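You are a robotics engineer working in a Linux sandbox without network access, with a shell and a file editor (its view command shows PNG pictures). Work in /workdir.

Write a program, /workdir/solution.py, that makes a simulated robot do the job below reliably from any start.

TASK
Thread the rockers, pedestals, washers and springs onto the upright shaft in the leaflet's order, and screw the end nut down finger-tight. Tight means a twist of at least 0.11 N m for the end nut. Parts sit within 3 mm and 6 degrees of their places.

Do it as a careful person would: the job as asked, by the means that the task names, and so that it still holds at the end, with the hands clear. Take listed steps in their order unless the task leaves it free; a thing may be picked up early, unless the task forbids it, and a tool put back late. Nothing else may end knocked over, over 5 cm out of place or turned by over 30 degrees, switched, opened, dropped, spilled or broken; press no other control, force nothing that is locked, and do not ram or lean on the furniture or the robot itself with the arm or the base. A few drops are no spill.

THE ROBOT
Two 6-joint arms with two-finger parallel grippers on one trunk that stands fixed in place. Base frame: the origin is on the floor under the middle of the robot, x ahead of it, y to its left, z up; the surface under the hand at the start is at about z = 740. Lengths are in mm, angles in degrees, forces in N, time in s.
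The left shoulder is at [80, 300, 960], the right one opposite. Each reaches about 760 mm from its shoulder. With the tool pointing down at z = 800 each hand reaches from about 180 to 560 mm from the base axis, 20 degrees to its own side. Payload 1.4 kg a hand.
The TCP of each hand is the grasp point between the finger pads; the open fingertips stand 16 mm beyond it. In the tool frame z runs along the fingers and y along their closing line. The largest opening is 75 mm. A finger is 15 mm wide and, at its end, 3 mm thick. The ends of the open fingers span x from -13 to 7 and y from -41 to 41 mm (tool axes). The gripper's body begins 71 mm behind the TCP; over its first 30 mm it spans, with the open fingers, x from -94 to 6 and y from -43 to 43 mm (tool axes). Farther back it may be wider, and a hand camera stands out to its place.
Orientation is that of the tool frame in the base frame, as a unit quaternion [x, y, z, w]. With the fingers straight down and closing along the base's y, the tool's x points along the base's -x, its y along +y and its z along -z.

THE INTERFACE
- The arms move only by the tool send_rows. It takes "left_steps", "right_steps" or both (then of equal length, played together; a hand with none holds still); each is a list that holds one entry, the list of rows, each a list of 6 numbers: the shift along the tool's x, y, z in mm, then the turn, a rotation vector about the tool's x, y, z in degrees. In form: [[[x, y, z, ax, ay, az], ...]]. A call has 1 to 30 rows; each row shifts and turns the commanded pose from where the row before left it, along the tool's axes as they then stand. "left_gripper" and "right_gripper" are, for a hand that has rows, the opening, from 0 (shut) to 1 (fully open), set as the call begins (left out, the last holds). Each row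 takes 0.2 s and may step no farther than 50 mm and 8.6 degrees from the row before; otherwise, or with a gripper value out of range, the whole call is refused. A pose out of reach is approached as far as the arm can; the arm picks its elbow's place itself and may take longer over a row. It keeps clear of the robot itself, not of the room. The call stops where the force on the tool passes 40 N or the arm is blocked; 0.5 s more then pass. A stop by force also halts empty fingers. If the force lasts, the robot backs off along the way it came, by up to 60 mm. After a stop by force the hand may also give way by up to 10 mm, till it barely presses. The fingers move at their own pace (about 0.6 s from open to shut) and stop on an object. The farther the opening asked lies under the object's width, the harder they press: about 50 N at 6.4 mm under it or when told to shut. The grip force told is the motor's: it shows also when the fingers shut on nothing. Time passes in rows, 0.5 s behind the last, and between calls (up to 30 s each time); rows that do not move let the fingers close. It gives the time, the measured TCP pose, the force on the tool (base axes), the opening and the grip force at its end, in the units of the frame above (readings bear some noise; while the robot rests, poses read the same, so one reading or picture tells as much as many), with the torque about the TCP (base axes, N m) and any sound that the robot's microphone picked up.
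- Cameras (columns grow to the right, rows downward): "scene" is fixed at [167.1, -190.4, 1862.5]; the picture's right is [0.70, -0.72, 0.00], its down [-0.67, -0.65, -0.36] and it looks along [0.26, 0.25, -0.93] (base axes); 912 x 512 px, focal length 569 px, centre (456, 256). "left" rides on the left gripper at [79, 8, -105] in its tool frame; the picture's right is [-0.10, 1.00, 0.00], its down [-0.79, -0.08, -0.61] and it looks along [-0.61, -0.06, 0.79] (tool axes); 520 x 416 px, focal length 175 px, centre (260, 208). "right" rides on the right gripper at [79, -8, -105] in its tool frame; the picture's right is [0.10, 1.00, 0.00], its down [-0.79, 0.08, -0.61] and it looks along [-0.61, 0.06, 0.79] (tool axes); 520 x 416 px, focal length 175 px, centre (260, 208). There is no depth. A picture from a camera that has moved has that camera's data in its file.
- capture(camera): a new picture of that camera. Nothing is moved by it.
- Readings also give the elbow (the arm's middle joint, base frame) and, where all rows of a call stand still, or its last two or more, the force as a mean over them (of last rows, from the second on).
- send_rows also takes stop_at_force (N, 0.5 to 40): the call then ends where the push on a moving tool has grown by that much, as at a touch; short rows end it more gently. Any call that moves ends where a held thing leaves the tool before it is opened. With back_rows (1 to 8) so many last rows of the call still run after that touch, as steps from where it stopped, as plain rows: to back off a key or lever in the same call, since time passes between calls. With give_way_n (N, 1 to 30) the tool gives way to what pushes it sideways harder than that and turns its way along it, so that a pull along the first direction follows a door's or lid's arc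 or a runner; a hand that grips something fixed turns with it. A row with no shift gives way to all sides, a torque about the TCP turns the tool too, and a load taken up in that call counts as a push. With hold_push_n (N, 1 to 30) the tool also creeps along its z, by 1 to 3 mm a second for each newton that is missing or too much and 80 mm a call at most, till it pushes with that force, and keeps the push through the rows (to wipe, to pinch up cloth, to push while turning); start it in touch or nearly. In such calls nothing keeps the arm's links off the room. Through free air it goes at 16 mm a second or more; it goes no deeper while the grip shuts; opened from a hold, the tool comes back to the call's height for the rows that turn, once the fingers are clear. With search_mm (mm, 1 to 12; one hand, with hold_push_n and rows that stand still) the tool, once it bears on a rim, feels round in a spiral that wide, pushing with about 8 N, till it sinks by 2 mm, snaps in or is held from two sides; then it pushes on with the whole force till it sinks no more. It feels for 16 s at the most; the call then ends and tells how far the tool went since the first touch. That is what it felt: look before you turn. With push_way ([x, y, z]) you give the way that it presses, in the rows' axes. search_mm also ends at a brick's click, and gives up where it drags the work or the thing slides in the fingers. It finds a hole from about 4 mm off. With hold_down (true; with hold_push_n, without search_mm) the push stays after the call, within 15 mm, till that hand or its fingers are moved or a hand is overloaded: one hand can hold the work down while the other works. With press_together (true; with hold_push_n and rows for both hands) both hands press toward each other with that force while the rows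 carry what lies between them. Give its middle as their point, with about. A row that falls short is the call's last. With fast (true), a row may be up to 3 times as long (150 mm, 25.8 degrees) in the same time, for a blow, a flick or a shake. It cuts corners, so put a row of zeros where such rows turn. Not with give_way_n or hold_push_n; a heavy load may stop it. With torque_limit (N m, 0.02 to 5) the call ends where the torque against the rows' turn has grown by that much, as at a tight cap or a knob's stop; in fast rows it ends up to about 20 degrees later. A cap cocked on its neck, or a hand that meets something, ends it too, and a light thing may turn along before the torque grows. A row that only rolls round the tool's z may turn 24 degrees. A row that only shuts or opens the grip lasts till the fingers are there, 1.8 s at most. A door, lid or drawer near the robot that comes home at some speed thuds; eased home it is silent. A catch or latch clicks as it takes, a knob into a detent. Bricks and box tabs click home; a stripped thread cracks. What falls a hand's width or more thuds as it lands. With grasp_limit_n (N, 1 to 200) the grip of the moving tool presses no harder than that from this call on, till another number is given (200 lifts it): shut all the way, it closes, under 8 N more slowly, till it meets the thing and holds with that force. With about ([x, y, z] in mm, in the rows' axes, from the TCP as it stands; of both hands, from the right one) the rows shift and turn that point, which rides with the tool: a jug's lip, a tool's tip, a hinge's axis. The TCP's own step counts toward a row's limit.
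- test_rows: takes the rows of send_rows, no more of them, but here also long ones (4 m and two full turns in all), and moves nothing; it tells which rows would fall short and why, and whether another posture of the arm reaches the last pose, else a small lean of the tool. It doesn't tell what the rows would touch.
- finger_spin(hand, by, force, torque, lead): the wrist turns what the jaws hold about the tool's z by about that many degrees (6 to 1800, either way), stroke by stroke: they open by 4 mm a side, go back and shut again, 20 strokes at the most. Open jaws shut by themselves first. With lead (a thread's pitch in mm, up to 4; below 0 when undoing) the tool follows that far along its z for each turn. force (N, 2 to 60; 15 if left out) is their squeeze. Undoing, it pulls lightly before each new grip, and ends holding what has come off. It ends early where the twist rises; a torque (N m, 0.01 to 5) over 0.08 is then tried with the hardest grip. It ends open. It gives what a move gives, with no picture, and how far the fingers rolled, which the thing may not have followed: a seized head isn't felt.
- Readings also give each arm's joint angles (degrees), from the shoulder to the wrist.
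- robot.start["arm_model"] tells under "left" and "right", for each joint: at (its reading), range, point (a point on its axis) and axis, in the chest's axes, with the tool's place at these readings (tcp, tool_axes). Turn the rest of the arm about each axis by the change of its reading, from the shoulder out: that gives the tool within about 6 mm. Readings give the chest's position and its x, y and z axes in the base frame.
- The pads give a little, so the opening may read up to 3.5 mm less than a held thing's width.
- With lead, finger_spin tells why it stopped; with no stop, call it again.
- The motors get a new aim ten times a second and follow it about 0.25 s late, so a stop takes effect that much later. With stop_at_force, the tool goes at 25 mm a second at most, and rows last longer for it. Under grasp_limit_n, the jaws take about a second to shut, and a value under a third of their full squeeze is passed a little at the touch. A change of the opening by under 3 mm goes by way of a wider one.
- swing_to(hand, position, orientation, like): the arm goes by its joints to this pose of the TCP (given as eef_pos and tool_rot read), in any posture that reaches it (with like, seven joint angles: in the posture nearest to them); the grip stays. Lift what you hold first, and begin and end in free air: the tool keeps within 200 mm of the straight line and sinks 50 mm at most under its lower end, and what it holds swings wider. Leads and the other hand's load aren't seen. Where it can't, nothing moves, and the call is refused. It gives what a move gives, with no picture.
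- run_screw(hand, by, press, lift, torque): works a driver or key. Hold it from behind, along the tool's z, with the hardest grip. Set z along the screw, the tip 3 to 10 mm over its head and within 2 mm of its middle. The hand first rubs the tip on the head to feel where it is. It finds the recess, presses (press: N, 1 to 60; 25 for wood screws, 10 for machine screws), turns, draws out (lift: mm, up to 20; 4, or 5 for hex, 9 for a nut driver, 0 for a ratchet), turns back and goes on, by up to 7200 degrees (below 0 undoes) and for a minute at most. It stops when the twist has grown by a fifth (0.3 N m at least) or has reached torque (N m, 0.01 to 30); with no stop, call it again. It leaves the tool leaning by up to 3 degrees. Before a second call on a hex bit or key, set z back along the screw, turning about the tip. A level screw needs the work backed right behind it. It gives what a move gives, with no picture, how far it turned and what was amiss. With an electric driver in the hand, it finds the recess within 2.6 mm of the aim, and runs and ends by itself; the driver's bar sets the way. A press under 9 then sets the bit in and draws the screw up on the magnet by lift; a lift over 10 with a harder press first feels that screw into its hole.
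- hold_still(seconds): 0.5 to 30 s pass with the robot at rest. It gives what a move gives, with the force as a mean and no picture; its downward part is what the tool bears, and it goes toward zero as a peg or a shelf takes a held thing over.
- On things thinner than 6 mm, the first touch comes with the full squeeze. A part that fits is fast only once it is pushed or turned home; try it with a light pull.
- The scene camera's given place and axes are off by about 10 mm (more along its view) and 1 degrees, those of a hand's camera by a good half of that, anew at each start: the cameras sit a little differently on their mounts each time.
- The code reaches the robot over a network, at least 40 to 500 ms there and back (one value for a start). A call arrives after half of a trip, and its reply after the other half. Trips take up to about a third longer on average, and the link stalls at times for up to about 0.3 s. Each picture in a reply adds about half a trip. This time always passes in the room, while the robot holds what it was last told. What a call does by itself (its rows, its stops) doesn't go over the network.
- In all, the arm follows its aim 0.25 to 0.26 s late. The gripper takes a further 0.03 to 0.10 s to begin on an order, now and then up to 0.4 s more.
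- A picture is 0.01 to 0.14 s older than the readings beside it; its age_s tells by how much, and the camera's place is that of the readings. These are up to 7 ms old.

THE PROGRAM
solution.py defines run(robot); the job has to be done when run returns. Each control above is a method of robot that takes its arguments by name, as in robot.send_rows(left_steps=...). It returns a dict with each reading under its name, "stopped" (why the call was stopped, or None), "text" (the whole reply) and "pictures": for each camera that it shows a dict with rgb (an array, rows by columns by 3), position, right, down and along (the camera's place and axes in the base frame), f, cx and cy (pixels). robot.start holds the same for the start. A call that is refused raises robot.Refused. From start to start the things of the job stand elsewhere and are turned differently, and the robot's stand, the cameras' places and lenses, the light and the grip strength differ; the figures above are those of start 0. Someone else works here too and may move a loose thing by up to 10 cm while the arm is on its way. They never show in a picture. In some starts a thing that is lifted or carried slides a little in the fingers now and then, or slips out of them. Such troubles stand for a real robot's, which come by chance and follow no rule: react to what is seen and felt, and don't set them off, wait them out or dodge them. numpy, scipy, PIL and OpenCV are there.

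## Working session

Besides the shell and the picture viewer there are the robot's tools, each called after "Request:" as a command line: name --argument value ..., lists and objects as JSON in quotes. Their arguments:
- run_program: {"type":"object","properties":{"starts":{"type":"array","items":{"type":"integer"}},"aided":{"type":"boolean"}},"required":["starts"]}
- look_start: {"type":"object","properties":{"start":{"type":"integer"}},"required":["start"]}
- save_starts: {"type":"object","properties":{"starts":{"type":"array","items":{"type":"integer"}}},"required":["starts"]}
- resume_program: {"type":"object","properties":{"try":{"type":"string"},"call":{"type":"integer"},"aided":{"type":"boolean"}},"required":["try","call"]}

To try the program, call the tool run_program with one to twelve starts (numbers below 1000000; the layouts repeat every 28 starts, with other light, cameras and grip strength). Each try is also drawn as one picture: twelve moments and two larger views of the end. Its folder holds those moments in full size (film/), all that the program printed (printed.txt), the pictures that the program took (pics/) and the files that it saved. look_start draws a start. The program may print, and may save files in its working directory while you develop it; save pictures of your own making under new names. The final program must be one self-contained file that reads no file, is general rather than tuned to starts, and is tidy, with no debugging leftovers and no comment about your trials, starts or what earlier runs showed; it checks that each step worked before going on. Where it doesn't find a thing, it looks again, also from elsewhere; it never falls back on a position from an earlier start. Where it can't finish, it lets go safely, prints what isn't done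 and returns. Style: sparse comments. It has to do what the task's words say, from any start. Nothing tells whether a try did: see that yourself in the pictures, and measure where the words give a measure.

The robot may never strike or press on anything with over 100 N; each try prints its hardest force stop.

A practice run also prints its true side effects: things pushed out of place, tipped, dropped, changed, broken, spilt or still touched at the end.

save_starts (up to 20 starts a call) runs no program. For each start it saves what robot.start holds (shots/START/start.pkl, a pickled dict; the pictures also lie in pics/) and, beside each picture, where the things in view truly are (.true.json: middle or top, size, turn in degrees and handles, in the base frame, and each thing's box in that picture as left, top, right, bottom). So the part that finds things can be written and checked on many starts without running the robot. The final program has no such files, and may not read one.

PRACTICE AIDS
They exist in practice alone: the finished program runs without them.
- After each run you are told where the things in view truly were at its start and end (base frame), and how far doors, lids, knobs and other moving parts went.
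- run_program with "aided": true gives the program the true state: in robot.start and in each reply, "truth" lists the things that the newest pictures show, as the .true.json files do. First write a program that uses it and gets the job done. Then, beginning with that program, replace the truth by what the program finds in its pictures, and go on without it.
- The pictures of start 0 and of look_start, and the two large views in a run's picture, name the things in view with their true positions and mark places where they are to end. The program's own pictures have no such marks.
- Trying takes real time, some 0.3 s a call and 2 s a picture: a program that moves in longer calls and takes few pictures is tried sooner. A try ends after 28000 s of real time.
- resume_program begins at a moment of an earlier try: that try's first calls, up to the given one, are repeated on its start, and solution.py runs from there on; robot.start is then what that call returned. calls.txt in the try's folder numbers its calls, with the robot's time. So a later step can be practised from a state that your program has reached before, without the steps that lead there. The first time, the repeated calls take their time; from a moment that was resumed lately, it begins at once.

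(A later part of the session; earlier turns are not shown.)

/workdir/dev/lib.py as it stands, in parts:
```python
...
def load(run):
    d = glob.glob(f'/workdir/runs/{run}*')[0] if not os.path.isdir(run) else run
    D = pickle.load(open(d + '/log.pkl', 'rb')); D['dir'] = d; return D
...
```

```bash
cd /workdir && cat src/e_bench.py src/f_survey.py
```

```text
# ---------------------------------------------------------------- the bench

CELLS = np.dstack(np.meshgrid(np.arange(150.0, 960, 10), np.arange(-750.0, 760, 10), [TABLE], indexing="ij"))


@dataclass(eq=False)
class Thing:
    name: str
    R: np.ndarray
    t: np.ndarray
    sightings: list = field(default_factory=list)
    kind: str = ""

    @property
    def shape(self):
        return SHAPES[self.name]

    @property
    def middle(self):
        return self.t + self.R @ self.shape.middle


def at_cells(image, points):
    index = np.round((points[..., :2] - CELLS[0, 0, :2]) / 10).astype(int)
    index = np.clip(index, 0, np.array(image.shape) - 1)
    return image[index[..., 0], index[..., 1]]


def distance_from(cells):
    return 10 * cv2.distanceTransform((~cells).astype(np.uint8), cv2.DIST_L2, 5) - 5


class Bench:
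    """What is known to stand on the table, and how the arms get around it."""

    def __init__(self, robot):
        self.arms = [Arm(robot, "left"), Arm(robot, "right")]
        self.things, self.gone, self.stack, self.fixture = [], [], [], None
        self.bare = np.zeros(CELLS.shape[:2], bool)
        self.to_wall = self.to_edge = np.full(CELLS.shape[:2], 1e3)

    @property
    def top(self):
        return COLLAR + sum(part.shape.height for part in self.stack)

    def on_axis(self, z):
        return np.r_[self.fixture.t[:2], z]

    def forget(self, thing):
        self.things.remove(thing)
        self.gone.append(thing)

    def map_table(self, views):
        """Whatever lies beyond the table that has been seen counts as a wall."""
        for view in views:
            sharp = view.shows(CELLS) & (norm(CELLS - view.eye) < 3.2 * (view.eye[2] - TABLE))
            self.bare |= sharp & (view.sample(view.table, view.project(CELLS)[0]) > 0.7)
        table = self.bare.copy()
        for thing in self.things:
            table |= thing.shape.distance((CELLS.reshape(-1, 3) + UP - thing.t) @ thing.R).reshape(table.shape) < 25
        table = cv2.morphologyEx(table.astype(np.uint8), cv2.MORPH_OPEN, np.ones((3, 3), np.uint8))
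        table = cv2.morphologyEx(table, cv2.MORPH_CLOSE, np.ones((9, 9), np.uint8))
        _, patches = cv2.connectedComponents(table, connectivity=4)
        table = patches == at_cells(patches, self.fixture.t)
        self.to_edge = distance_from(~table)
        self.to_wall = distance_from(~table & (CELLS[..., 0] > 600))

    def clearance(self, arm, q, width, skip=(), load=None, landing=False):
        """The least gap between the arm and its surroundings, for each row of joint angles."""
        centres, radii = arm.spheres(q, width)
        if load is not None:
            p, R = arm.place(q)
            points = load.shape.points[::len(load.shape.points) // 24] @ load.R.T + load.t
            centres = np.concatenate([p[:, None] + points @ np.swapaxes(R, 1, 2), centres], 1)
            radii = np.r_[np.full(len(points), 2.0), radii]
        x, y, z = np.moveaxis(centres, -1, 0)
        low = landing & (radii < 7)
        gaps = np.min([z - TABLE + 60 * low, np.maximum(x - 170, z - 930), arm.side * y + 290, 630 - np.abs(y),
                       np.maximum(at_cells(self.to_wall, centres), z - 1070)], 0)
        for thing in self.things + self.stack:
            if thing not in skip:
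                near = norm(centres - thing.middle) < thing.shape.radius + 40 + radii
                near &= z - radii < (thing.shape.points @ thing.R[2]).max() + thing.t[2] + 40
                gaps[near] = np.minimum(gaps[near], thing.shape.distance((centres[near] - thing.t) @ thing.R))
        return np.minimum((gaps - radii).min(1), 40)

    def route(self, arm, goal, width, load=None, gap=16.0):
        """Joint angles to pass on a clear way to the goal."""
        start = arm.joints
        ends = self.clearance(arm, np.array([start, goal]), width, load=load)
        near = []
        for p, R in map(arm.place, (start, goal)):
            back, rise = grid([0, 70, 140], [-60, 0, 60, 130])
            near.append(arm.solve(p - back[:, None] * forward(heading_of(R)) + rise[:, None] * UP, R))
        x, y, z, heading = grid([330, 430], [0, 170, 320], [860, 1000], [-60, -10])
        far = arm.solve(np.c_[x, arm.side * y, z], tool(arm.side * heading, 35))
        nodes = np.vstack([start, goal, *near, far])
        free = (arm.margin(nodes) > 0) & (self.clearance(arm, nodes, width, load=load) > gap)
        nodes = nodes[np.r_[True, True, free[2:]]]
        places = arm.place(nodes)[0]
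        length = norm(places[:, None] - places) + 2 * norm(nodes[:, None] - nodes) + 30
        checked = set()
        while True:
            cost, before = dijkstra(length, indices=1, return_predecessors=True)
            if not np.isfinite(cost[0]):
                raise Trouble(f"no clear way for the {arm.name} arm")
            way = [0]
            while way[-1] != 1:
                way.append(before[way[-1]])
            legs = [leg for leg in zip(way, way[1:]) if leg not in checked]
            if not legs:
                return nodes[way]
            for a, b in legs:
                q = np.linspace(nodes[a], nodes[b], int(length[a, b] / 20) + 2)
                eased = (ends + 0.15 * norm(arm.place(q)[0][:, None] - places[:2])).min(1) - 1.5
                checked.add((a, b))
                if (self.clearance(arm, q, width, load=load) < np.minimum(gap, eased)).any():
                    length[a, b] = length[b, a] = np.inf
                    break

    def travel(self, arm, p, R, opening=None, load=None, gap=16.0):
        """Takes one arm to a pose, with the other one out of its way."""
        for other in self.arms:
            if other is not arm:
                self.park(other)
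        way = self.route(arm, arm.solve(p, R), max(arm.width, opening or 0), load, gap)
        arm.sweep(way, 36.0 if load is None else 28.0, opening=opening)

    def park(self, arm):
        p, R = parking(arm)
        if norm(arm.pose[0] - p) > 50:
            arm.sweep(self.route(arm, arm.solve(p, R), FULL_OPENING), opening=FULL_OPENING)

    def look_at(self, spot, arms=None, height=210.0, gap=25.0):
        """A picture from a clear place that shows this spot of the table."""
        heading, tilt = grid(np.arange(-105, 106, 15), [0, 12, 24, 36])
        R = tool(heading, tilt)
        eye = np.r_[spot[:2], TABLE + height] - height * np.tan(np.radians(tilt + 16))[:, None] * forward(heading)
        choices = []
        for arm in arms or self.arms:
            p = eye - R @ arm.eye
            q = arm.solve(p, R)
            score = 0.5 * np.minimum(arm.margin(q), 25) - tilt - 0.04 * norm(p - arm.pose[0])
            usable = (arm.margin(q) > 4) & (self.clearance(arm, q, FULL_OPENING) > gap)
            choices += [(score[i], arm, p[i], R[i]) for i in np.flatnonzero(usable)]
        if not choices:
            return None
        _, arm, p, R = max(choices, key=lambda choice: choice[0])
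        self.travel(arm, p, R, FULL_OPENING, gap=gap)
        return arm.look()

    def screens(self, view, thing, load=None):
        """The things that may hide a part of this one."""
        ray, (p, R) = unit(thing.middle - view.eye), view.tool
        held = [] if load is None else [(load.shape, R @ load.R, p + R @ load.t)]
        return held + [(other.shape, other.R, other.t) for other in self.things + self.stack if other is not thing
                       and norm(np.cross(other.middle - view.eye, ray)) < other.shape.radius + thing.shape.radius
                       and (other.middle - thing.middle) @ ray < other.shape.radius + thing.shape.radius]


def parking(arm):
    return np.array([330.0, arm.side * 400, 930]), tool(arm.side * 20, 10)


# ---------------------------------------------------------------- survey

ORDER = ["inlet rocker", "plain pedestal", "exhaust rocker", "washer", "spring", "washer",
         "inlet rocker", "oil pedestal", "exhaust rocker", "washer", "spring", "washer",
         "inlet rocker", "plain pedestal", "exhaust rocker", "washer", "nut"]
ARM_SPREAD = np.r_[np.repeat([0.7, 3.0, 4.0, 4.5, 0.5], 3), 0.6]
VIEW_SPREAD = np.array([0.6, 0.6, 0.5, 0.17, 0.17, 0.15])
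SURVEY_RING = [(330, 290, 930, -80, 12), (430, 310, 950, -45, 42), (450, 330, 930, -5, 25), (340, 370, 920, 45, 10)]
UPRIGHT = np.eye(3)


def family(name):
    return name.split()[-1]


def adjust(arms, views, things, scales):
    """Fits the arms' errors, the things' places and some slack in each view to all sightings."""
    blocks = ([(arm, arm.error, ARM_SPREAD) for arm in arms] + [(view, view.slack, VIEW_SPREAD) for view in views]
              + [(thing, np.zeros(3), np.full(3, 50.0)) for thing in things])
    ends = np.cumsum([len(value) for _, value, _ in blocks])
    index = {id(owner): np.arange(end - len(value), end) for (owner, value, _), end in zip(blocks, ends)}
    prior = np.diag(1 / np.concatenate([spread for _, _, spread in blocks]))
    for arm in arms:
        # The errors turn the hand far more than they shift its tip.
        p, _, points, axes = arm.chain.frames(arm.chain.at)
        at = index[id(arm)]
        prior[np.ix_(at[6:9], at[:6])] = np.radians(np.cross(axes, p - points)).T / ARM_SPREAD[6]
    for scale in scales:
        H = prior.T @ prior
        g = -H @ np.concatenate([value for _, value, _ in blocks])
        for thing in things:
            period = thing.shape.period
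            for seen in thing.sightings:
                view, twist = seen.view, yaw_of(seen.R @ thing.R.T)
                R = yawed(twist - (wrap(twist, period) if period else 0)) @ thing.R
                placed = seen.points @ R.T + thing.t
                miss = ((seen.pixels - view.project(placed)[0]) * seen.normals).sum(1)
                G = view.gradient(placed, seen.normals)
                by_view = -np.c_[G, np.radians(np.cross(placed - view.eye, G))]
                by_yaw = np.radians(np.cross(placed - thing.t, G))[:, 2] * bool(period)
                J = np.c_[by_view @ view.motion, by_view, G[:, :2], by_yaw]
                weights = seen.weights / (1 + np.average(miss ** 2, weights=seen.weights + 1e-9) / scale ** 2) ** 2
                at = np.concatenate([index[id(owner)] for owner in (view.arm, view, thing)])
                H[np.ix_(at, at)] += (J.T * weights) @ J
                g[at] += (J.T * weights) @ miss
        step = np.linalg.solve(H, g)
        for owner, value, _ in blocks[:len(arms) + len(views)]:
            value += step[index[id(owner)]]
        for view in views:
            view.arm.locate(view)
        for thing in things:
            dx, dy, turn = step[index[id(thing)]]
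            thing.R, thing.t = yawed(turn) @ thing.R, thing.t + [dx, dy, 0]


def cluster(found, gate):
    """Groups the sightings of several views into things."""
    things = []
    for seen, pixel in sorted(found, key=lambda pair: norm(pair[0].t - pair[0].view.eye)):
        t, period = seen.view.on_plane(pixel, TABLE), seen.shape.period
        reach = gate * (2 if seen.name in ("fixture", "rack") else 1)
        same = [thing for thing in things if family(thing.name) == family(seen.name) and norm(thing.t - t) < reach
                and all(other.view is not seen.view for other in thing.sightings)
                and (not period or abs(wrap(yaw_of(seen.R @ thing.R.T), period)) < 20)]
        if same:
            min(same, key=lambda thing: norm(thing.t - t)).sightings.append(seen)
        else:
            things.append(Thing(seen.name, yawed(yaw_of(seen.R)), t, [seen]))
    return things


def evidence(thing, views, edges=True):
    """Agreement of colours, the table's share around and the edges' support; near views count most."""
    rows = [(1e-9, -1, 0, 0)]
    for view in views:
        _, mean, around, share = view.judge(thing.shape, thing.R, thing.t)
        if share > 0.6 and norm(thing.middle - view.eye) < 600:
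            support = view.track(thing.name, thing.R, thing.t, [2, 2, 1, 0.5, 0.5, 3], reaches=(1.5,)).support if edges else 0
            rows.append((share / norm(thing.middle - view.eye) ** 2, mean, around, support))
    rows = np.array(rows)
    return np.average(rows[:, 1:], 0, rows[:, 0])


def overlap(a, b):
    return a.shape.distance((b.middle[None] * [1, 1, 0] + (b.t[2] + 4) * UP - a.t) @ a.R)[0] < 8


def shade(rocker, views):
    """A rocker's brightness against the table around it."""
    top = np.array([[x, y, 15] for x in (20, 25, 30, 35) for y in (-2, 0, 1.5)]) @ rocker.R.T + rocker.t
    around = level(circle(60) + rocker.t[:2], TABLE)
    shades = []
    for view in views:
        bare = view.shows(around) & (view.sample(view.table, view.project(around)[0][None])[0] > 0.7)
        if view.shows(top).all() and bare.sum() > 5 and norm(rocker.t - view.eye) < 2.2 * (view.eye[2] - TABLE):
            shades.append(view.brightness(top) - view.brightness(around[bare]))
    return np.median(shades) if shades else 0.0


def nipple(pedestal, views):
    """Above zero where the oil nipple shows."""
    return sum(view.judge(SHAPES["oil pedestal"], pedestal.R, pedestal.t)[0]
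               - view.judge(SHAPES["pedestal"], pedestal.R, pedestal.t)[0] for view in views)


class Survey:
    """Finds the fixture and the parts, and from them the errors of the arms and cameras."""

    def __init__(self, bench):
        self.bench, self.views, self.found = bench, [], []
        self.registered, self.divide = 0, 0.0

    def add(self, view):
        if view is not None:
            view.read_colours()
            self.views.append(view)
            for seen in view.detect([(name, UPRIGHT) for name in SHAPES]):
                self.found.append((seen, view.project(seen.t)[0]))

    def register(self):
        bench, self.registered = self.bench, len(self.views)
        for gate in (45, 25, 14):
            things = cluster([pair for pair in self.found if pair[0].name != "rack"], gate)
            adjust(bench.arms, self.views, things, gate / np.array([2, 4, 8, 14]))
        racks = [Thing("rack", rack.R, rack.t + shift * rack.R[:, 1]) for shift in range(-64, 65, 8)
                 for rack in cluster([pair for pair in self.found if pair[0].name == "rack"], 25)]
        things += sorted(racks, key=lambda rack: evidence(rack, self.views, False)[0])[-1:]
        bench.things = []
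        self.refine(things, 6)
        rated = [(thing, *evidence(thing, self.views)) for thing in things]
        for thing, mean, around, support in sorted(rated, key=lambda r: -r[3] - 0.2 * r[1] - (r[0].name == "fixture")):
            if mean > 0.1 and around > 0.5 and support > 0.47 and not any(
                    overlap(other, thing) or other.name == thing.name == "fixture" for other in bench.things):
                bench.things.append(thing)
        bench.fixture = next((thing for thing in bench.things if thing.name == "fixture"), None)
        if bench.fixture is None:
            return
        for rack in [thing for thing in bench.things if thing.name == "rack"]:
            washers = [Thing("washer", UPRIGHT, rack.t + rack.R @ peg) for peg in PEGS]
            bench.things += [washer for washer in washers if evidence(washer, self.views, False)[0] > -0.6]
        self.sort_out()
        self.refine(bench.things, 3)
        bench.things = [thing for thing in bench.things if thing.sightings or thing.name in ("washer", "rack", "fixture")]
        bench.map_table(self.views)

    def refine(self, things, leeway):
        """Follows each thing's edges in every view that shows it, and fits everything to them."""
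        for thing in things:
            views = [view for view in self.views if thing.name == "fixture" or (
                view.shows(thing.middle) and norm(thing.middle - view.eye) < 500)]
            tracked = [view.track(thing.name, thing.R, thing.t, [leeway, leeway, 2, 0.7, 0.7, leeway],
                                  self.bench.screens(view, thing)) for view in views]
            thing.sightings = [seen for seen in tracked if seen.support > 0.5 and len(seen.points) > 20]
        adjust(self.bench.arms, self.views, things, (6, 3, 1.5, 1, 1))

    def learn(self, view, load=None):
        """Adds a view of the known things to the fit."""
        bench, kept = self.bench, copy(view)
        kept.slack = np.zeros(6)
        for thing in bench.things:
            if thing is bench.fixture or (view.shows(thing.middle) and norm(thing.middle - view.eye) < 450):
                seen = kept.track(thing.name, thing.R, thing.t, [3, 3, 1.5, 0.6, 0.6, 2], bench.screens(view, thing, load))
                if seen.support > 0.6 and len(seen.points) > 20:
                    thing.sightings.append(seen)
        kept.rgb = kept.contrast = kept.blind = None
        self.views.append(kept)
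        adjust(bench.arms, self.views, bench.things + bench.gone, (4, 2, 1))
        for part in bench.stack:
            part.t = bench.on_axis(part.t[2])
        view.arm.locate(view)

    def classify(self, thing, views):
        """Tells a light rocker from a dark one and the oil pedestal from a plain one."""
        thing.kind = thing.name
        if thing.name == "rocker":
            thing.kind = "inlet rocker" if shade(thing, views) > self.divide else "exhaust rocker"
        elif family(thing.name) == "pedestal":
            thing.name, thing.kind = ("oil pedestal",) * 2 if nipple(thing, views) > 0 else ("pedestal", "plain pedestal")

    def sort_out(self):
        shades = [shade(thing, self.views) for thing in self.bench.things if thing.name == "rocker"]
        self.divide = np.median(shades) if len(shades) == 6 else 0.0
        for thing in self.bench.things:
            self.classify(thing, self.views)

    def seek(self, lost):
        """Looks for a part around its last place, and then all over the table."""
        bench = self.bench
        ring = [lost.t[:2] + 120 * forward(angle)[:2] for angle in range(0, 360, 90)]
        for spot in [lost.t[:2]] + ring + sorted(SEARCH, key=lambda spot: norm(spot - lost.t[:2])):
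            view = bench.look_at(np.array(spot))
            if view is not None:
                self.learn(view)
                view.read_colours()
                for seen in sorted(self.candidates(view, lost.name), key=lambda seen: norm(seen.t - lost.t)):
                    found = self.confirm(seen)
                    if found is not None:
                        bench.things.append(found)
                        if found.kind == lost.kind:
                            return

    def candidates(self, view, name):
        """Sightings of this shape that no known thing accounts for."""
        bench = self.bench
        sightings = view.detect([(other, UPRIGHT) for other in SHAPES])
        for rack in [thing for thing in bench.things if thing.name == "rack" and name == "washer"]:
            sightings += [view.track(name, UPRIGHT, rack.t + rack.R @ peg, [1.5, 1.5, 1, 0.5, 0.5, 0]) for peg in PEGS]
        return [seen for seen in sightings if family(seen.name) == family(name) and seen.support > 0.5
                and not any(overlap(other, Thing(name, seen.R, seen.t)) for other in bench.things if other.name != "rack")]

    def confirm(self, seen):
        """The thing behind a sighting, if a second picture shows it too."""
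        t = np.r_[seen.t[:2], TABLE if seen.t[2] < TABLE + 8 else TABLE + PEGS[0, 2]]
        view = self.bench.look_at(t, height=170.0) or seen.view
        view.read_colours()
        seen = view.track(seen.name, yawed(yaw_of(seen.R)), t, [4, 4, 1, 0.5, 0.5, 5])
        if seen.support < 0.55:
            return None
        found = Thing(seen.name, yawed(yaw_of(seen.R)), np.r_[seen.t[:2], t[2]])
        self.classify(found, [view])
        return found

    def missing(self):
        kinds = [thing.kind for thing in self.bench.things]
        return [kind for kind in dict.fromkeys(ORDER) if kinds.count(kind) < ORDER.count(kind)]

    def doubtful(self):
        return [thing for thing in self.bench.things if thing.name != "washer" and
                sum((250 / norm(thing.middle - seen.view.eye)) ** 2 for seen in thing.sightings) < 1]

    def run(self):
        bench = self.bench
        for arm in bench.arms:
            self.add(arm.look(arm.robot.start["pictures"][arm.name]))
        for arm in bench.arms:
            for x, y, z, heading, tilt in SURVEY_RING:
                arm.sweep([arm.joints, arm.solve(np.array([x, arm.side * y, z]), tool(arm.side * heading, tilt))])
                self.add(arm.look())
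        self.register()
        if bench.fixture is None:
            raise Trouble("the fixture is nowhere to be seen")
        shaft = bench.fixture.t * [1, 1, 0]
        for arm in bench.arms:
            for x, y in ((-170, 40), (130, 150)):
                self.add(bench.look_at(shaft + [x, arm.side * y, 0], [arm], gap=30.0))
        self.register()
        for thing in self.doubtful():
            self.add(bench.look_at(thing.t))
        for spot in [None] + SEARCH:
            if spot and self.missing():
                self.add(bench.look_at(np.array(spot)))
            if len(self.views) > self.registered:
                self.register()
        self.calibrate()

    def calibrate(self):
        """Pictures from postures like those of the job."""
        bench = self.bench
        for arm in bench.arms:
            poses = [(np.array([430, arm.side * 290, 850]), heading) for heading in (75, -80)]
            poses += [(bench.on_axis(z) - back * forward(arm.side * heading), heading)
                      for heading, back, z in ((-65, 110, 860), (-65, 45, 1050), (-10, 45, 1050))]
            for p, heading in poses:
                R = tool(arm.side * heading, 50)
                q = arm.solve(p, R)[None]
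                if arm.margin(q) > 2 and bench.clearance(arm, q, FULL_OPENING) > 14:
                    bench.travel(arm, p, R, FULL_OPENING, gap=25.0)
                    self.learn(arm.look())


SEARCH = [(700, -200), (700, 100), (520, -430), (520, 430), (340, -220), (340, 220), (680, -400), (680, 350),
          (520, -200), (520, 200), (330, 0), (330, -450), (330, 450)]
```

```bash
cd /workdir && cat build.sh dev/wrap.py dev/exp1.py dev/lib.py dev/out.py dev/lg.py dev/ld.py; ls dev; ls
```

```text
#!/bin/bash
# ./build.sh [dev [experiment.py]]
cd /workdir; cat src/*.py > solution.py
if [ -n "$2" ]; then cat "$2" >> solution.py; fi
if [ "$1" = dev ]; then cat dev/wrap.py >> solution.py; fi
python3 -m py_compile solution.py && wc -l solution.py


# ---- dev wrapper: records every call and a trace for offline analysis
import pickle as _pickle, time as _time, traceback as _tb, inspect as _inspect, builtins as _b
class _Rec:
    def __init__(s, robot): s._r = robot; s.start = robot.start; s.Refused = robot.Refused; s.log = []; s.shots = 0
    def __getattr__(s, name):
        def call(**kw):
            r = getattr(s._r, name)(**kw)
            keep = dict(r); keep['pictures'] = {c: {k: v for k, v in p.items() if k != 'rgb'} for c, p in (r.get('pictures') or {}).items()}
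            s.log.append((name, kw, keep)); s.shots += len(keep['pictures'])
            heard = [l for l in r['text'].split('\n') if l.startswith('heard')]
            if heard or r.get('stopped'): print('  t=%s' % r.get('clock'), heard, (r.get('stopped') or '')[:150])
            return r
        return call
def run(robot):
    np.set_printoptions(precision=1, suppress=True, linewidth=200)
    rec = _Rec(robot); t0 = _time.process_time()
    calls, views, tracks, out = {}, {}, [], []
    def where():
        f = _inspect.currentframe().f_back.f_back; names = []
        while f and f.f_code.co_name != 'run':
            if f.f_code.co_name not in ('<listcomp>', 'send', '<genexpr>'): names.append(f.f_code.co_name)
            f = f.f_back
        return '>'.join(names[::-1])
    take, look, track = Arm.take, Arm.look, View.track
    def take2(a, r):
        take(a, r)
        if rec.log:
            L = job.load; p, R = a.pose
            calls[len(rec.log)] = dict(arm=a.name, pose=(p, R), q=a.joints, lag=a.aim[0] - a.reading[0], lagR=turn_of(a.aim[1] @ a.reading[1].T), where=where(), bias=a.bias.copy(),
                                       load=L and (L.kind, R @ L.R, p + R @ L.t), axis=job.bench.fixture and job.bench.fixture.t.copy())
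    def look2(a, picture=None):
        v = look(a, picture); v.call = len(rec.log)
        views[v.call] = dict(arm=a.name, eye=v.eye, R=v.R, tool=v.tool, f=v.f, width=a.width, where=where(), shot=rec.shots, errors=a.error.copy(), joints=v.joints,
                             things=[(x.name, x.R.copy(), x.t.copy(), x.kind) for x in job.bench.things + job.bench.stack], load=job.load and (job.load.name, job.load.R.copy(), job.load.t.copy())); return v
    def track2(v, name, R, t, *a, **k):
        s = track(v, name, R, t, *a, **k); w = _inspect.currentframe().f_back.f_code.co_name
        if w not in ('evidence', 'refine', '<listcomp>'): tracks.append(dict(call=v.call, name=name, R0=R.copy(), t0=t.copy(), R=s.R, t=s.t, support=s.support, n=0 if s.points is None else len(s.points), where=w, eye=v.eye, cam=v.R, tool=v.tool))
        return s
    Arm.take, Arm.look, View.track = take2, look2, track2
    globals()['print'] = lambda *a, **k: out.append((len(rec.log), ' '.join(map(str, a))))
    job = Job(rec)
    try: job.run()
    except Exception: out.append((len(rec.log), _tb.format_exc()[-700:])); _b.print(out[-1][1][-200:])
    b = job.bench
    _b.print('calls', len(rec.log), 'cpu %.0f' % (_time.process_time() - t0), 'stack', len(b.stack), 'troubles', sum('trouble' in s for _, s in out))
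    _pickle.dump(dict(start=robot.start, log=rec.log, calls=calls, views=views, tracks=tracks, out=out, errors=[a.error for a in b.arms],
                      fixture=b.fixture and (b.fixture.R, b.fixture.t), maps=(b.to_wall, b.to_edge)), open('log.pkl', 'wb'))


def _probe(self):
    bench = self.bench; arm = bench.arms[1]; h = 45.0
    for width, tilt in ((25, 54), (30, 54), (54, 54), (30, 44), (54, 44), (30, 62)):
        R = tool(h, tilt); f = forward(h); c = (R @ [-94, 0, -71]) @ f
        def pose(gap): return bench.on_axis(860) - f * (9.5 + gap + c), R
        bench.travel(arm, *pose(70), width, gap=8.0)
        arm.go(pose(40)); arm.settle(*pose(40), (0.7, 0.7, 3)); arm.go(pose(20), step=5)
        line = []
        for gap in np.arange(17, -14, -3):
            arm.go(pose(gap), step=5)
            p, Rm = arm.pose; g = (bench.on_axis(0) - p - Rm @ [-94, 0, -71]) @ f - 9.5
            line.append('%.0f:%.1f/%.1f/%.1f' % (gap, g, tilt_of(Rm), (p - bench.on_axis(0)) @ forward(h + 90)))
        print('probe', width, tilt, ' '.join(line))
        if tilt == 54: arm.look()
        arm.go(pose(70))

def _search(self, first, z, offsets, force=10, wide=6):
    arm = self.plan.arm; bench = self.bench
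    for off in offsets:
        shift = yawed(heading_of(arm.pose[1])) @ np.r_[off, 0]
        up = self.on_shaft(z + 8, first, shift); at = self.on_shaft(z, first, shift)
        arm.go(up, step=6); arm.settle(*up, (1, 1, 3), 2); arm.go(at, step=4); arm.settle(*at, (0.8, 0.8, 3), 2)
        arm.look()
        bias = arm.bias.copy()
        r = arm.robot.send_rows(**{arm.name + '_steps': [[[0.] * 6] * 3]}, hold_push_n=force, search_mm=wide, push_way=(arm.pose[1].T @ -UP).tolist())
        arm.take(r); arm.aim = arm.reading; arm.bias = np.zeros(6)
        print('search', self.load.kind, off, '%.1f' % self.height(), r['stopped'], [l for l in r['text'].split('\n') if not l.startswith(('left', 'right', 'chest', 'truth', 'clock'))][:3])
        arm.look()
        p, R = arm.pose; dz = z + 8 - self.height()
        arm.go((p + dz * UP, R), step=8)

def _over(self, kind):
    bench = self.bench
    for k in range(4):
        try:
            if self.load is None: self.fetch(kind, 1)
        except Trouble as t: print('trouble', t); self.recover()
    plan, arm, load = self.plan, self.plan.arm, self.load
    first, last = self.planner.shaft_yaws(arm, load.name, plan.grasp, plan.tilt)[1]
    bench.travel(arm, *backed(*self.on_shaft(OVER_TIP + 6, first), 55, 0), load=load)
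    view = arm.look(); self.survey.learn(view, load)
    if kind != 'nut': self.check_load(view)
    arm.go(self.on_shaft(OVER_TIP + 6, first)); arm.trim(*self.on_shaft(OVER_TIP + 6, first))
    return first, last

def _down(self, first, last, force):
    bench, arm, load = self.bench, self.plan.arm, self.load
    at = self.on_shaft(SHOULDER + 8, first); arm.go(at, step=4); arm.settle(*at, (0.8, 0.8, 3), 2)
    r = arm.robot.send_rows(**{arm.name + '_steps': [[[0.] * 6] * 3]}, hold_push_n=10, search_mm=6, push_way=(arm.pose[1].T @ -UP).tolist())
    arm.take(r); arm.aim = arm.reading; arm.bias = np.zeros(6)
    z = min(self.height(), 985)
    arm.go(self.on_shaft(z, first)); arm.settle(*self.on_shaft(z, first), (1.5, 1.5, 4), 1)
    arm.grip(0, force)
    for k in range(3):
        p, R = holding(load, yawed(first), bench.on_axis(z)); turn = about(R[:, 1], -3.0); c = bench.on_axis(z + load.shape.height / 2)
        p2, R2 = c + turn @ (p - c), turn @ R
        load.R, load.t = R2.T @ yawed(first), R2.T @ (bench.on_axis(z) - p2)
        arm.go((p2, R2), step=5)
    arm.look()
    part = self.seat(first, last); self.square(part)

def _run(self):
    self.survey.run()
    for step in range(4):
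        try:
            if step == 0: _probe(self)
            if step == 1:
                first, last = _over(self, 'inlet rocker')
                _search(self, first, SHOULDER + 8, [(3, 0), (-3, 3)]); _down(self, first, last, 10)
            if step == 2:
                first, last = _over(self, 'washer')
                _search(self, first, SHOULDER + 8, [(3, 0), (0, -3), (-3, 3)]); _down(self, first, last, 10)
            if step == 3:
                first, last = _over(self, 'nut')
                _search(self, first, TIP + 6, [(0, 0), (2.5, 0), (0, -2.5), (-2.5, 2.5), (0, 0)])
        except Trouble as t:
            print('trouble', step, t); self.recover()
Job.run = _run
import glob, pickle, json, time, sys, os
for _f in sorted(glob.glob('/workdir/src/*.py')): exec(compile(open(_f).read(), _f, 'exec'))
np.set_printoptions(precision=1, suppress=True, linewidth=200)
CENTRE = {'inlet rocker': [6, 2, 9], 'exhaust rocker': [6, 2, 9], 'plain pedestal': [0, -7.5, 11], 'oil-feed pedestal': [0, 2.5, 11], 'spacer spring': [0, 0, 12], 'thrust washer': [0, 0, 1], 'end nut': [0, 0, 7.5]}
TNAME = {'inlet rocker': 'rocker', 'exhaust rocker': 'rocker', 'plain pedestal': 'pedestal', 'oil-feed pedestal': 'oil pedestal', 'spacer spring': 'spring', 'thrust washer': 'washer', 'end nut': 'nut'}
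def truth_pose(t):
    R = yawed(t['yaw']); return R, np.array(t['centre']) - R @ CENTRE[t['name']]
def pic_axes(pic): return Rotation.from_matrix(np.c_[pic['right'], pic['down'], pic['along']]).as_matrix()
def overlay(view, objs, k=1, box=None, gamma=0.8, blind=True):
    im = (255*(view.rgb[:, :, ::-1]/255.)**gamma).astype(np.uint8)
    if blind: im[view.blind, 0] = im[view.blind, 0]*.7+76
    x0, y0, x1, y1 = box or (0, 0, im.shape[1], im.shape[0])
    M = np.float32([[k, 0, -x0*k + (k-1)/2], [0, k, -y0*k + (k-1)/2]])
    im = cv2.warpAffine(im, M, (int((x1-x0)*k), int((y1-y0)*k)), flags=cv2.INTER_CUBIC)
    for sh, R, t in objs:
        P, n = sh.edges(view, R, t, 1.5)
        if not len(P): continue
        uv, z = view.project(P @ R.T + t)
        for u in uv[(np.abs(uv) < 2000).all(1)]:
            cv2.circle(im, (int(((u[0]-x0)*k-.5)*8), int(((u[1]-y0)*k-.5)*8)), 6 if k > 1.5 else 2, (255, 255, 0), -1, cv2.LINE_AA, 3)
    return im
def label(im, s): im = np.ascontiguousarray(im); cv2.putText(im, s, (3, 13), 0, .45, (0, 0, 0), 3); cv2.putText(im, s, (3, 13), 0, .45, (0, 255, 255), 1); return im
def sheet(ims, n=None, path='/tmp/a.png'):
    h = max(i.shape[0] for i in ims); w = max(i.shape[1] for i in ims); n = n or max(1, 1600//w)
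    ims = [np.pad(i, ((0, h-i.shape[0]), (0, w-i.shape[1]), (0, 0))) for i in ims]
    while len(ims) % n: ims.append(ims[0]*0)
    cv2.imwrite(path, np.vstack([np.hstack(ims[k:k+n]) for k in range(0, len(ims), n)]))
class End(BaseException): pass
def load(run):
    d = glob.glob(f'/workdir/runs/{run}*')[0] if not os.path.isdir(run) else run
    D = pickle.load(open(d + '/log.pkl', 'rb')); D['dir'] = d; return D
class Replay:
    class Refused(Exception): pass
    def __init__(s, run, upto=None):
        s.D = load(run); s.start = s.D['start']; s.i = 0; s.upto = upto or len(s.D['log']); s.last = s.start
        s.files = sorted(f for f in glob.glob(s.D['dir'] + '/pics/*.png') if not os.path.basename(f).startswith('000_'))
        s.files.sort(key=lambda f: int(os.path.basename(f).split('_')[0])); s.k = 0
    def __getattr__(s, name):
        def call(**kw):
            if s.i >= s.upto: raise End()
            n, k, r = s.D['log'][s.i]; s.i += 1
            if n != name: raise End(f'call {s.i}: {name} instead of {n}')
            r = dict(r); r['pictures'] = {c: dict(p) for c, p in r['pictures'].items()}
            for c, p in r['pictures'].items(): p['rgb'] = cv2.imread(s.files[s.k])[:, :, ::-1].copy(); s.k += 1
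            s.last = r; return r
        return call
def truths(D, upto=None):
    out = {}
    for r in [D['start']] + [e[2] for e in D['log'][:upto]]:
        for t in r.get('truth') or []:
            out[(t['name'], tuple(np.round(np.array(t['centre'])[:2] / 3)))] = t
    return list(out.values())
KIND = {'inlet rocker': 'inlet rocker', 'exhaust rocker': 'exhaust rocker', 'plain pedestal': 'plain pedestal', 'oil-feed pedestal': 'oil pedestal', 'spacer spring': 'spring', 'thrust washer': 'washer', 'end nut': 'nut'}
def traced(run):
    D = load(run)
    if 'calls' not in D: D.update(pickle.load(open(D['dir'] + '/trace.pkl', 'rb'))); return D
    files = sorted((f for f in glob.glob(D['dir'] + '/pics/*.png') if not os.path.basename(f).startswith('000_')), key=lambda f: int(os.path.basename(f).split('_')[0]))
    for v in D['views'].values(): v['file'] = files[v['shot'] - 1] if 0 < v['shot'] <= len(files) else None
    return D
def tview(D, i):
    e = D['views'][i]; v = View(dict(rgb=cv2.imread(e['file'])[:, :, ::-1].copy(), f=e['f'], cx=260, cy=208), None, None)
    v.eye, v.R, v.tool = e['eye'], e['R'], e['tool']; v.blind = v.mask(make_hand(e['width']), *v.tool[::-1], 4); return v
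# prints the program's messages:  python3 dev/out.py RUN...
import pickle, sys, glob
for run in sys.argv[1:]:
    D = pickle.load(open(glob.glob(f'/workdir/runs/{run}*')[0] + '/log.pkl' if not glob.glob(f'/workdir/runs/{run}') else f'/workdir/runs/{run}/log.pkl', 'rb')); print('==', run); last = None
    ev = [(k, s[:int(__import__("os").environ.get("W", 110))] if "Traceback" not in s and "File" not in s else s[-200:]) for k, s in D['out']]
    for k, s in ev:
        if s != last: print(k, s)
        last = s
# python3 dev/lg.py RUN from to
exec(open('/workdir/dev/lib.py').read())
D = traced(sys.argv[1]); print('fixture', D['fixture'][1])
for a, b in zip(sys.argv[2::2], sys.argv[3::2]):
  for i in range(int(a), int(b) + 1):
    n, kw, r = D['log'][i - 1]
    if i in D['calls']:
        c = D['calls'][i]; h = c['arm']; p, R = c['pose']
        print(i, h[0], c['where'].split('>', 1)[-1][-24:], len(kw[h + '_steps'][0]), p, 'h%.0f t%.0f' % (heading_of(R), tilt_of(R)), 'lag', c['lag'], 'F', np.round(r[h + '_contact_force']).astype(int), 'T%.1f' % norm(np.array(r[h + '_wrist_torque'])), 'w', r[h + '_gripper_width'], (r['stopped'] or '')[:22])
    else: print(i, n, *['| %s %s s%.2f n%d d%s r%s' % (t['where'], t['name'], t['support'], t['n'], t['t'] - t['t0'], turn_of(t['R'] @ t['R0'].T)) for t in D['tracks'] if t['call'] == i][:3])
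    for k, s in D['out']:
        if k == i: print('   >>', s[:100])
# estimated load vs truth, relative to the shaft: python3 dev/ld.py RUN a b
exec(open('/workdir/dev/lib.py').read())
D = traced(sys.argv[1]); T0 = [t for t in D['start']['truth']]
W = np.array([t['centre'] for t in truths(D, 50) if t['name'] == 'thrust washer']); S = np.array([np.median(W[:, 0]) + 25, W[:, 1].min() + 104 + 255, 0]).round()
print('shaft', S)
for i in range(int(sys.argv[2]), int(sys.argv[3]) + 1):
    n, kw, r = D['log'][i - 1]; c = D['calls'].get(i)
    if c and c['load']:
        k, R, t = c['load']; T = [x for x in r.get('truth') or [] if x['name'] in CENTRE and KIND[x['name']] == k]
        x = min(T, key=lambda x: norm(truth_pose(x)[1] - t), default=None); p, Rt = c['pose']
        s = '' if x is None or norm(truth_pose(x)[1] - t) > 30 else 'true %s tilt %s yaw %s' % (truth_pose(x)[1] - S, x['tilt'], x['yaw'])
        print(i, c['arm'][0], c['where'].split('>', 1)[-1][-18:], 'h%.0f' % heading_of(Rt), 'est', t - c['axis'] * [1, 1, 0], 'lean', (R[:, 2] * 57.3)[:2], s, 'lag', c['lag'])
base0.py
base1.py
base2.py
cal1.py
dbg.py
exp1.py
geo.py
insp.py
kin.py
ld.py
lg.py
lib.py
out.py
pic.py
picks.py
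pl.py
slides.py
src_015
sv.py
tl.py
tr.py
truecam.py
vis.py
wrap.py
yaws.py
__pycache__
build.sh
dev
pics
runs
shots
solution.py
src
start0
```

View /workdir/start0/pics/000_scene.png

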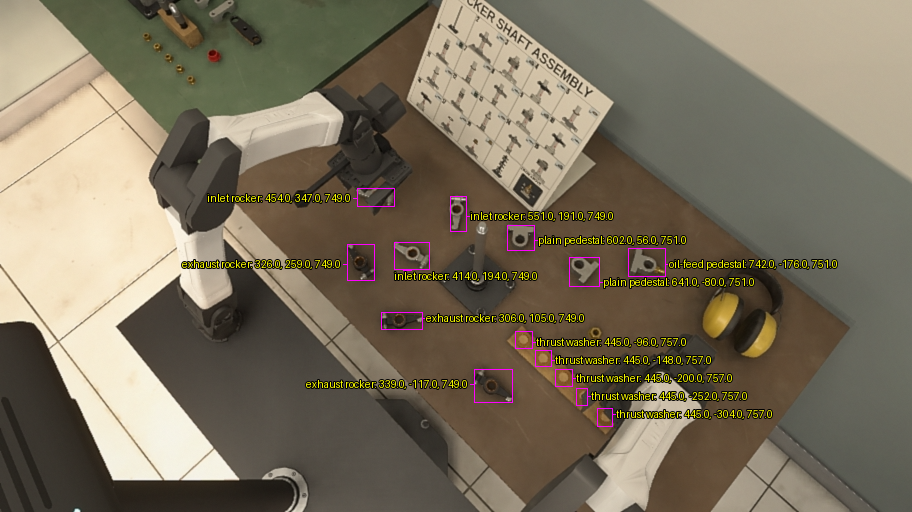

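```bash
cd /workdir; ls runs; cat dev/picks.py dev/pic.py dev/pl.py dev/yaws.py dev/insp.py dev/tl.py
```

```text
003_start1
004_start1
005_start1
006_start1
006_start11
007_start1
008_start1
009_start1
010_start1
011_start1
012_start1
012_start2
012_start3
013_start0
014_start14
014_start18
014_start3
014_start5
014_start7
014_start9
015_start11
015_start5
015_start9
016_start0
016_start11
016_start5
016_start9
017_start0
017_start11
exec(open('/workdir/dev/lib.py').read())
A = []
for run in sys.argv[1:]:
    D = traced(run); TR = D['tracks']
    for k, T in enumerate(TR):
        if T['where'] == 'pick':
            Hv = [x for x in TR[:k] if x['where'] == 'hover'][-1]; L = [x for x in TR[k:] if x['where'] == 'check_load'][:1]
            tr = [x for x in D['log'][T['call'] - 1][2].get('truth') or [] if x['name'] in TNAME and norm(truth_pose(x)[1] - T['t0']) < 12]
            if not tr or not L or L[0]['call'] > T['call'] + 9: continue
            t = truth_pose(tr[0])[1]; H = yawed(heading_of(T['tool'][1])); L = L[0]
            t2 = [x for x in D['log'][L['call'] - 1][2].get('truth') or [] if x['name'] in TNAME and norm(truth_pose(x)[1] - L['t0']) < 12]
            if not t2 or L['t0'][2] < 1000: continue
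            le = yawed(heading_of(L['tool'][1])).T @ (truth_pose(t2[0])[1] - L['t0'])
            e = [H.T @ (t - x) for x in (Hv['t0'], Hv['t'], T['t'] if T['support'] > .45 else Hv['t'])]
            A.append((T['name'], run[-3:], D['views'][T['call']]['arm'][0], *e, le))
for a in sorted(A, key=lambda a: a[0]): print(a[0][:6], a[1], a[2], 'prior', a[3], 'hover', a[4], 'low', a[5], 'load', a[6], '| with hover %.1f prior %.1f' % (a[6][0] + a[4][0] - a[5][0], a[6][0] + a[3][0] - a[5][0]))
# python3 dev/pic.py zoom x0,y0,x1,y1 RUN:call[,call] ...
exec(open('/workdir/dev/lib.py').read())
ims = []; k = float(sys.argv[1]); bx = eval(sys.argv[2])
for spec in sys.argv[3:]:
    run, idx = spec.split(':'); D = traced(run)
    for i in ([i for i, v in D['views'].items() if idx in v['where']] if not idx[0].isdigit() else map(int, idx.split(','))):
        v = tview(D, i); T = [t for t in D['tracks'] if t['call'] == i]
        ims.append(label(overlay(v, [(SHAPES[t['name']], t['R'], t['t']) for t in T] if not os.environ.get('RAW') else [], k, bx, blind=not os.environ.get('RAW')), '%s %d %s' % (run[-3:], i, ' '.join('%.2f' % t['support'] for t in T))))
sheet(ims)
exec(open('/workdir/dev/lib.py').read())
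class Fake:
    def __init__(s, st): s.start = st
def setup(s):
    st = pickle.load(open(f'/workdir/shots/{s}/start.pkl', 'rb')); bench = Bench(Fake(st)); T = {}
    for f in glob.glob(f'/workdir/shots/{s}/pics/*.true.json'):
        for t in json.load(open(f))['things']: T[(t['name'], tuple(t['centre']))] = t
    for t in T.values():
        if t['name'] in CENTRE:
            R, p = truth_pose(t); bench.things.append(Thing(TNAME[t['name']], R if SHAPES[TNAME[t['name']]].period else UPRIGHT, p, kind=KIND[t['name']]))
    W = np.array([x.t for x in bench.things if x.name == 'washer']); c = np.array([np.median(W[:, 0]), W[:, 1].min() + 104, TABLE])
    bench.fixture = Thing('fixture', UPRIGHT, c + [25, 255, 0], kind='fixture'); bench.things += [bench.fixture, Thing('rack', UPRIGHT, c, kind='rack')]
    wall = (CELLS[..., 0] > bench.fixture.t[0] + 245) & (CELLS[..., 1] > bench.fixture.t[1] - 50)
    bench.to_wall = distance_from(wall); bench.to_edge = distance_from(wall | (CELLS[..., 0] < bench.fixture.t[0] - 235) | (np.abs(CELLS[..., 1]) > 560))
    return bench
if __name__ == '__main__':
  for s in eval(sys.argv[1]):
    bench = setup(s); pl = Planner(bench); out = []; t0 = time.time()
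    for kind in ORDER[:-1]:
        word = ''
        for k in range(5):
            cands = [x for x in bench.things if x.kind == kind]
            if not cands: word += '?'; th = None; break
            P = [(pl.direct(x), x) for x in cands]; P = [x for x in P if x[0] and (x[0].score > -18 or k)]
            if P: p, th = max(P, key=lambda x: x[0].score); word += '%s%.0f' % (p.arm.name[0].upper(), -p.score); break
            P = [(pl.restage(x), x) for x in cands]; P = [x for x in P if x[0]]
            if P: p, th = max(P, key=lambda x: x[0].score); th.t, th.R = p.goal[0], yawed(p.goal[1]); word += '%s%.0f>' % (p.arm.name[0], -p.score); continue
            P = [(pl.drag(x), x) for x in cands]; P = [x for x in P if x[0]]
            if P: p, th = max(P, key=lambda x: x[0].score); th.t = th.t + p.goal; word += 'd%.0f>' % -p.score; continue
            word += 'FAIL'; th = cands[0]; break
        out.append(word); name = TNAME.get(kind, {'oil pedestal': 'oil pedestal'}.get(kind, kind))
        if th: bench.things.remove(th)
        bench.stack.append(Thing(name, yawed(-90), np.r_[bench.fixture.t[:2], bench.top]))
    print(s, ' '.join(out), 't%.0f' % (time.time() - t0), flush=True)
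# true yaw changes of parts that sit on the stack:  python3 dev/yaws.py RUN...
exec(open('/workdir/dev/lib.py').read())
for run in sys.argv[1:]:
    D = traced(run); S = D['fixture'][1]; last = {}; print('==', run); tops = np.cumsum([776] + [SHAPES[TNAME.get(k, k if k in SHAPES else 'pedestal')].height for k in ORDER])
    for i, (n, kw, r) in enumerate(D['log'], 1):
        c = D['calls'].get(i)
        for x in r.get('truth') or []:
            if x['name'] in TNAME and SHAPES[TNAME[x['name']]].period == 360:
                R, t = truth_pose(x); k = int(np.abs(tops - t[2]).argmin())
                if norm((t - S)[:2]) < 6 and abs(tops[k] - t[2]) < 2.5 and k < 17 and KIND[x["name"]] == ORDER[k]:
                    if k in last and abs(last[k] - x['yaw']) >= 2: print(i, k, x['name'][:8], last[k], '->', x['yaw'], c and c['where'].split('>', 1)[-1][-30:], c and c['load'] and c['load'][0])
                    if k not in last or abs(last[k] - x['yaw']) >= 2: last[k] = x['yaw']
    print(last)
exec(open('/workdir/dev/lib.py').read())
ims = []
for run in sys.argv[1:]:
    D = traced(run)
    for T in D['tracks']:
        if T['where'] == 'inspect' and SHAPES[T['name']].period == 360:
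            i = T['call']; v = tview(D, i); e = D['views'][i]
            tr = [x for x in D['log'][i - 1][2]['truth'] if x['name'] in TNAME and norm(truth_pose(x)[1] - T['t0']) < 7]
            if not tr: continue
            scr = [(SHAPES[n], R, t) for n, R, t, k in e['things'] if norm(t - T['t0']) > 1.5 and norm((t - T['t0'])[:2]) < 5]
            res = []
            for y0 in range(-24, 25, 8):
                s = v.track(T['name'], yawed(-90 + y0), T['t0'], [1, 1, 1.5, .5, .5, 2.5], scr); res.append((s.support, yaw_of(s.R), s))
            b = max(res, key=lambda r: r[0])
            print(run[-3:], i, T['name'][:6], 'h%.0f' % heading_of(e['tool'][1]), 'true', tr[0]['yaw'], 'was %.1f' % yaw_of(T['R']), 'now %.1f s%.2f' % (b[1], b[0]), '|', ' '.join('%.0f:%.2f' % (r[1], r[0]) for r in res))
            if abs(yaw_of(T['R']) - tr[0]['yaw']) > 3:
                c = v.project(T['t0'])[0].astype(int); ims.append(label(overlay(v, [(b[2].shape, b[2].R, b[2].t)], 3, (c[0] - 60, c[1] - 50, c[0] + 60, c[1] + 50)), '%s %d' % (run[-3:], i)))
sheet(ims[:8], 4)
# timeline of true moves of parts that are off the shaft:  python3 dev/tl.py RUN...
exec(open('/workdir/dev/lib.py').read())
for run in sys.argv[1:]:
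    D = load(run); known = []
    print('==', run)
    for i, r in enumerate([D['start']] + [e[2] for e in D['log']]):
        for x in r.get('truth') or []:
            c = np.array(x['centre'])
            if x['name'] in TNAME and c[2] < 770 and not any(k == x['name'] and norm(c - p) < 4 for k, p in known):
                known.append((x['name'], c))
                if i > 36: print(i, x['name'], c, 'yaw', x['yaw'], 'tilt', x['tilt'])
```

```bash
cd /workdir && cat > dev/texts.py <<'E'
import pickle, sys, glob, re, collections
C = collections.Counter(); EX = {}
for f in sum([glob.glob(f'/workdir/runs/{r}*/log.pkl') for r in sys.argv[1:]], []):
    D = pickle.load(open(f, 'rb'))
    for i, (n, kw, r) in enumerate(D['log'], 1):
        for l in r['text'].split('\n'):
            if l.startswith(('left_', 'right_', 'chest', 'truth', 'clock', 'left camera', 'right camera')): continue
            k = re.sub(r'-?\d+(\.\d+)?', '#', l)[:260]; C[k] += 1; EX.setdefault(k, (f.split('/')[-2], i))
for k, n in C.most_common(30): print(n, EX[k], k)
E
python3 dev/texts.py 014 015 016 017
```

```text
1918 ('014_start3', 7) right joints allow a turn about the tool's z of: [#, #]
1844 ('015_start11', 55) stops so far: #, the hardest at # N
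809 ('014_start3', 2) taken
769 ('014_start3', 1) left joints allow a turn about the tool's z of: [#, #]
13 ('015_start11', 55) stopped in row # (right hand): the force on the tool passed its limit at # N (the readings are from after the stop); the commanded pose is now the measured one
11 ('017_start0', 102) the right tool went since the first touch: [#, #, #]
4 ('015_start9', 130) heard: thud
3 ('017_start0', 102) stopped in row # (right hand): it sank and bears again, or is held from two sides; the commanded pose is now the measured one
2 ('015_start5', 336) stopped in row # (left hand): the force on the tool passed its limit at # N (the readings are from after the stop); the commanded pose is now the measured one
2 ('016_start11', 638) stopped in row # (right hand): the held thing left the tool; the commanded pose is now the measured one
1 ('016_start11', 562) heard: thud, thud
1 ('016_start9', 195) right hand out of reach, approached as far as the arm can: row # (row #: the arm can't take that pose from this posture; short by # mm and # degrees)
```

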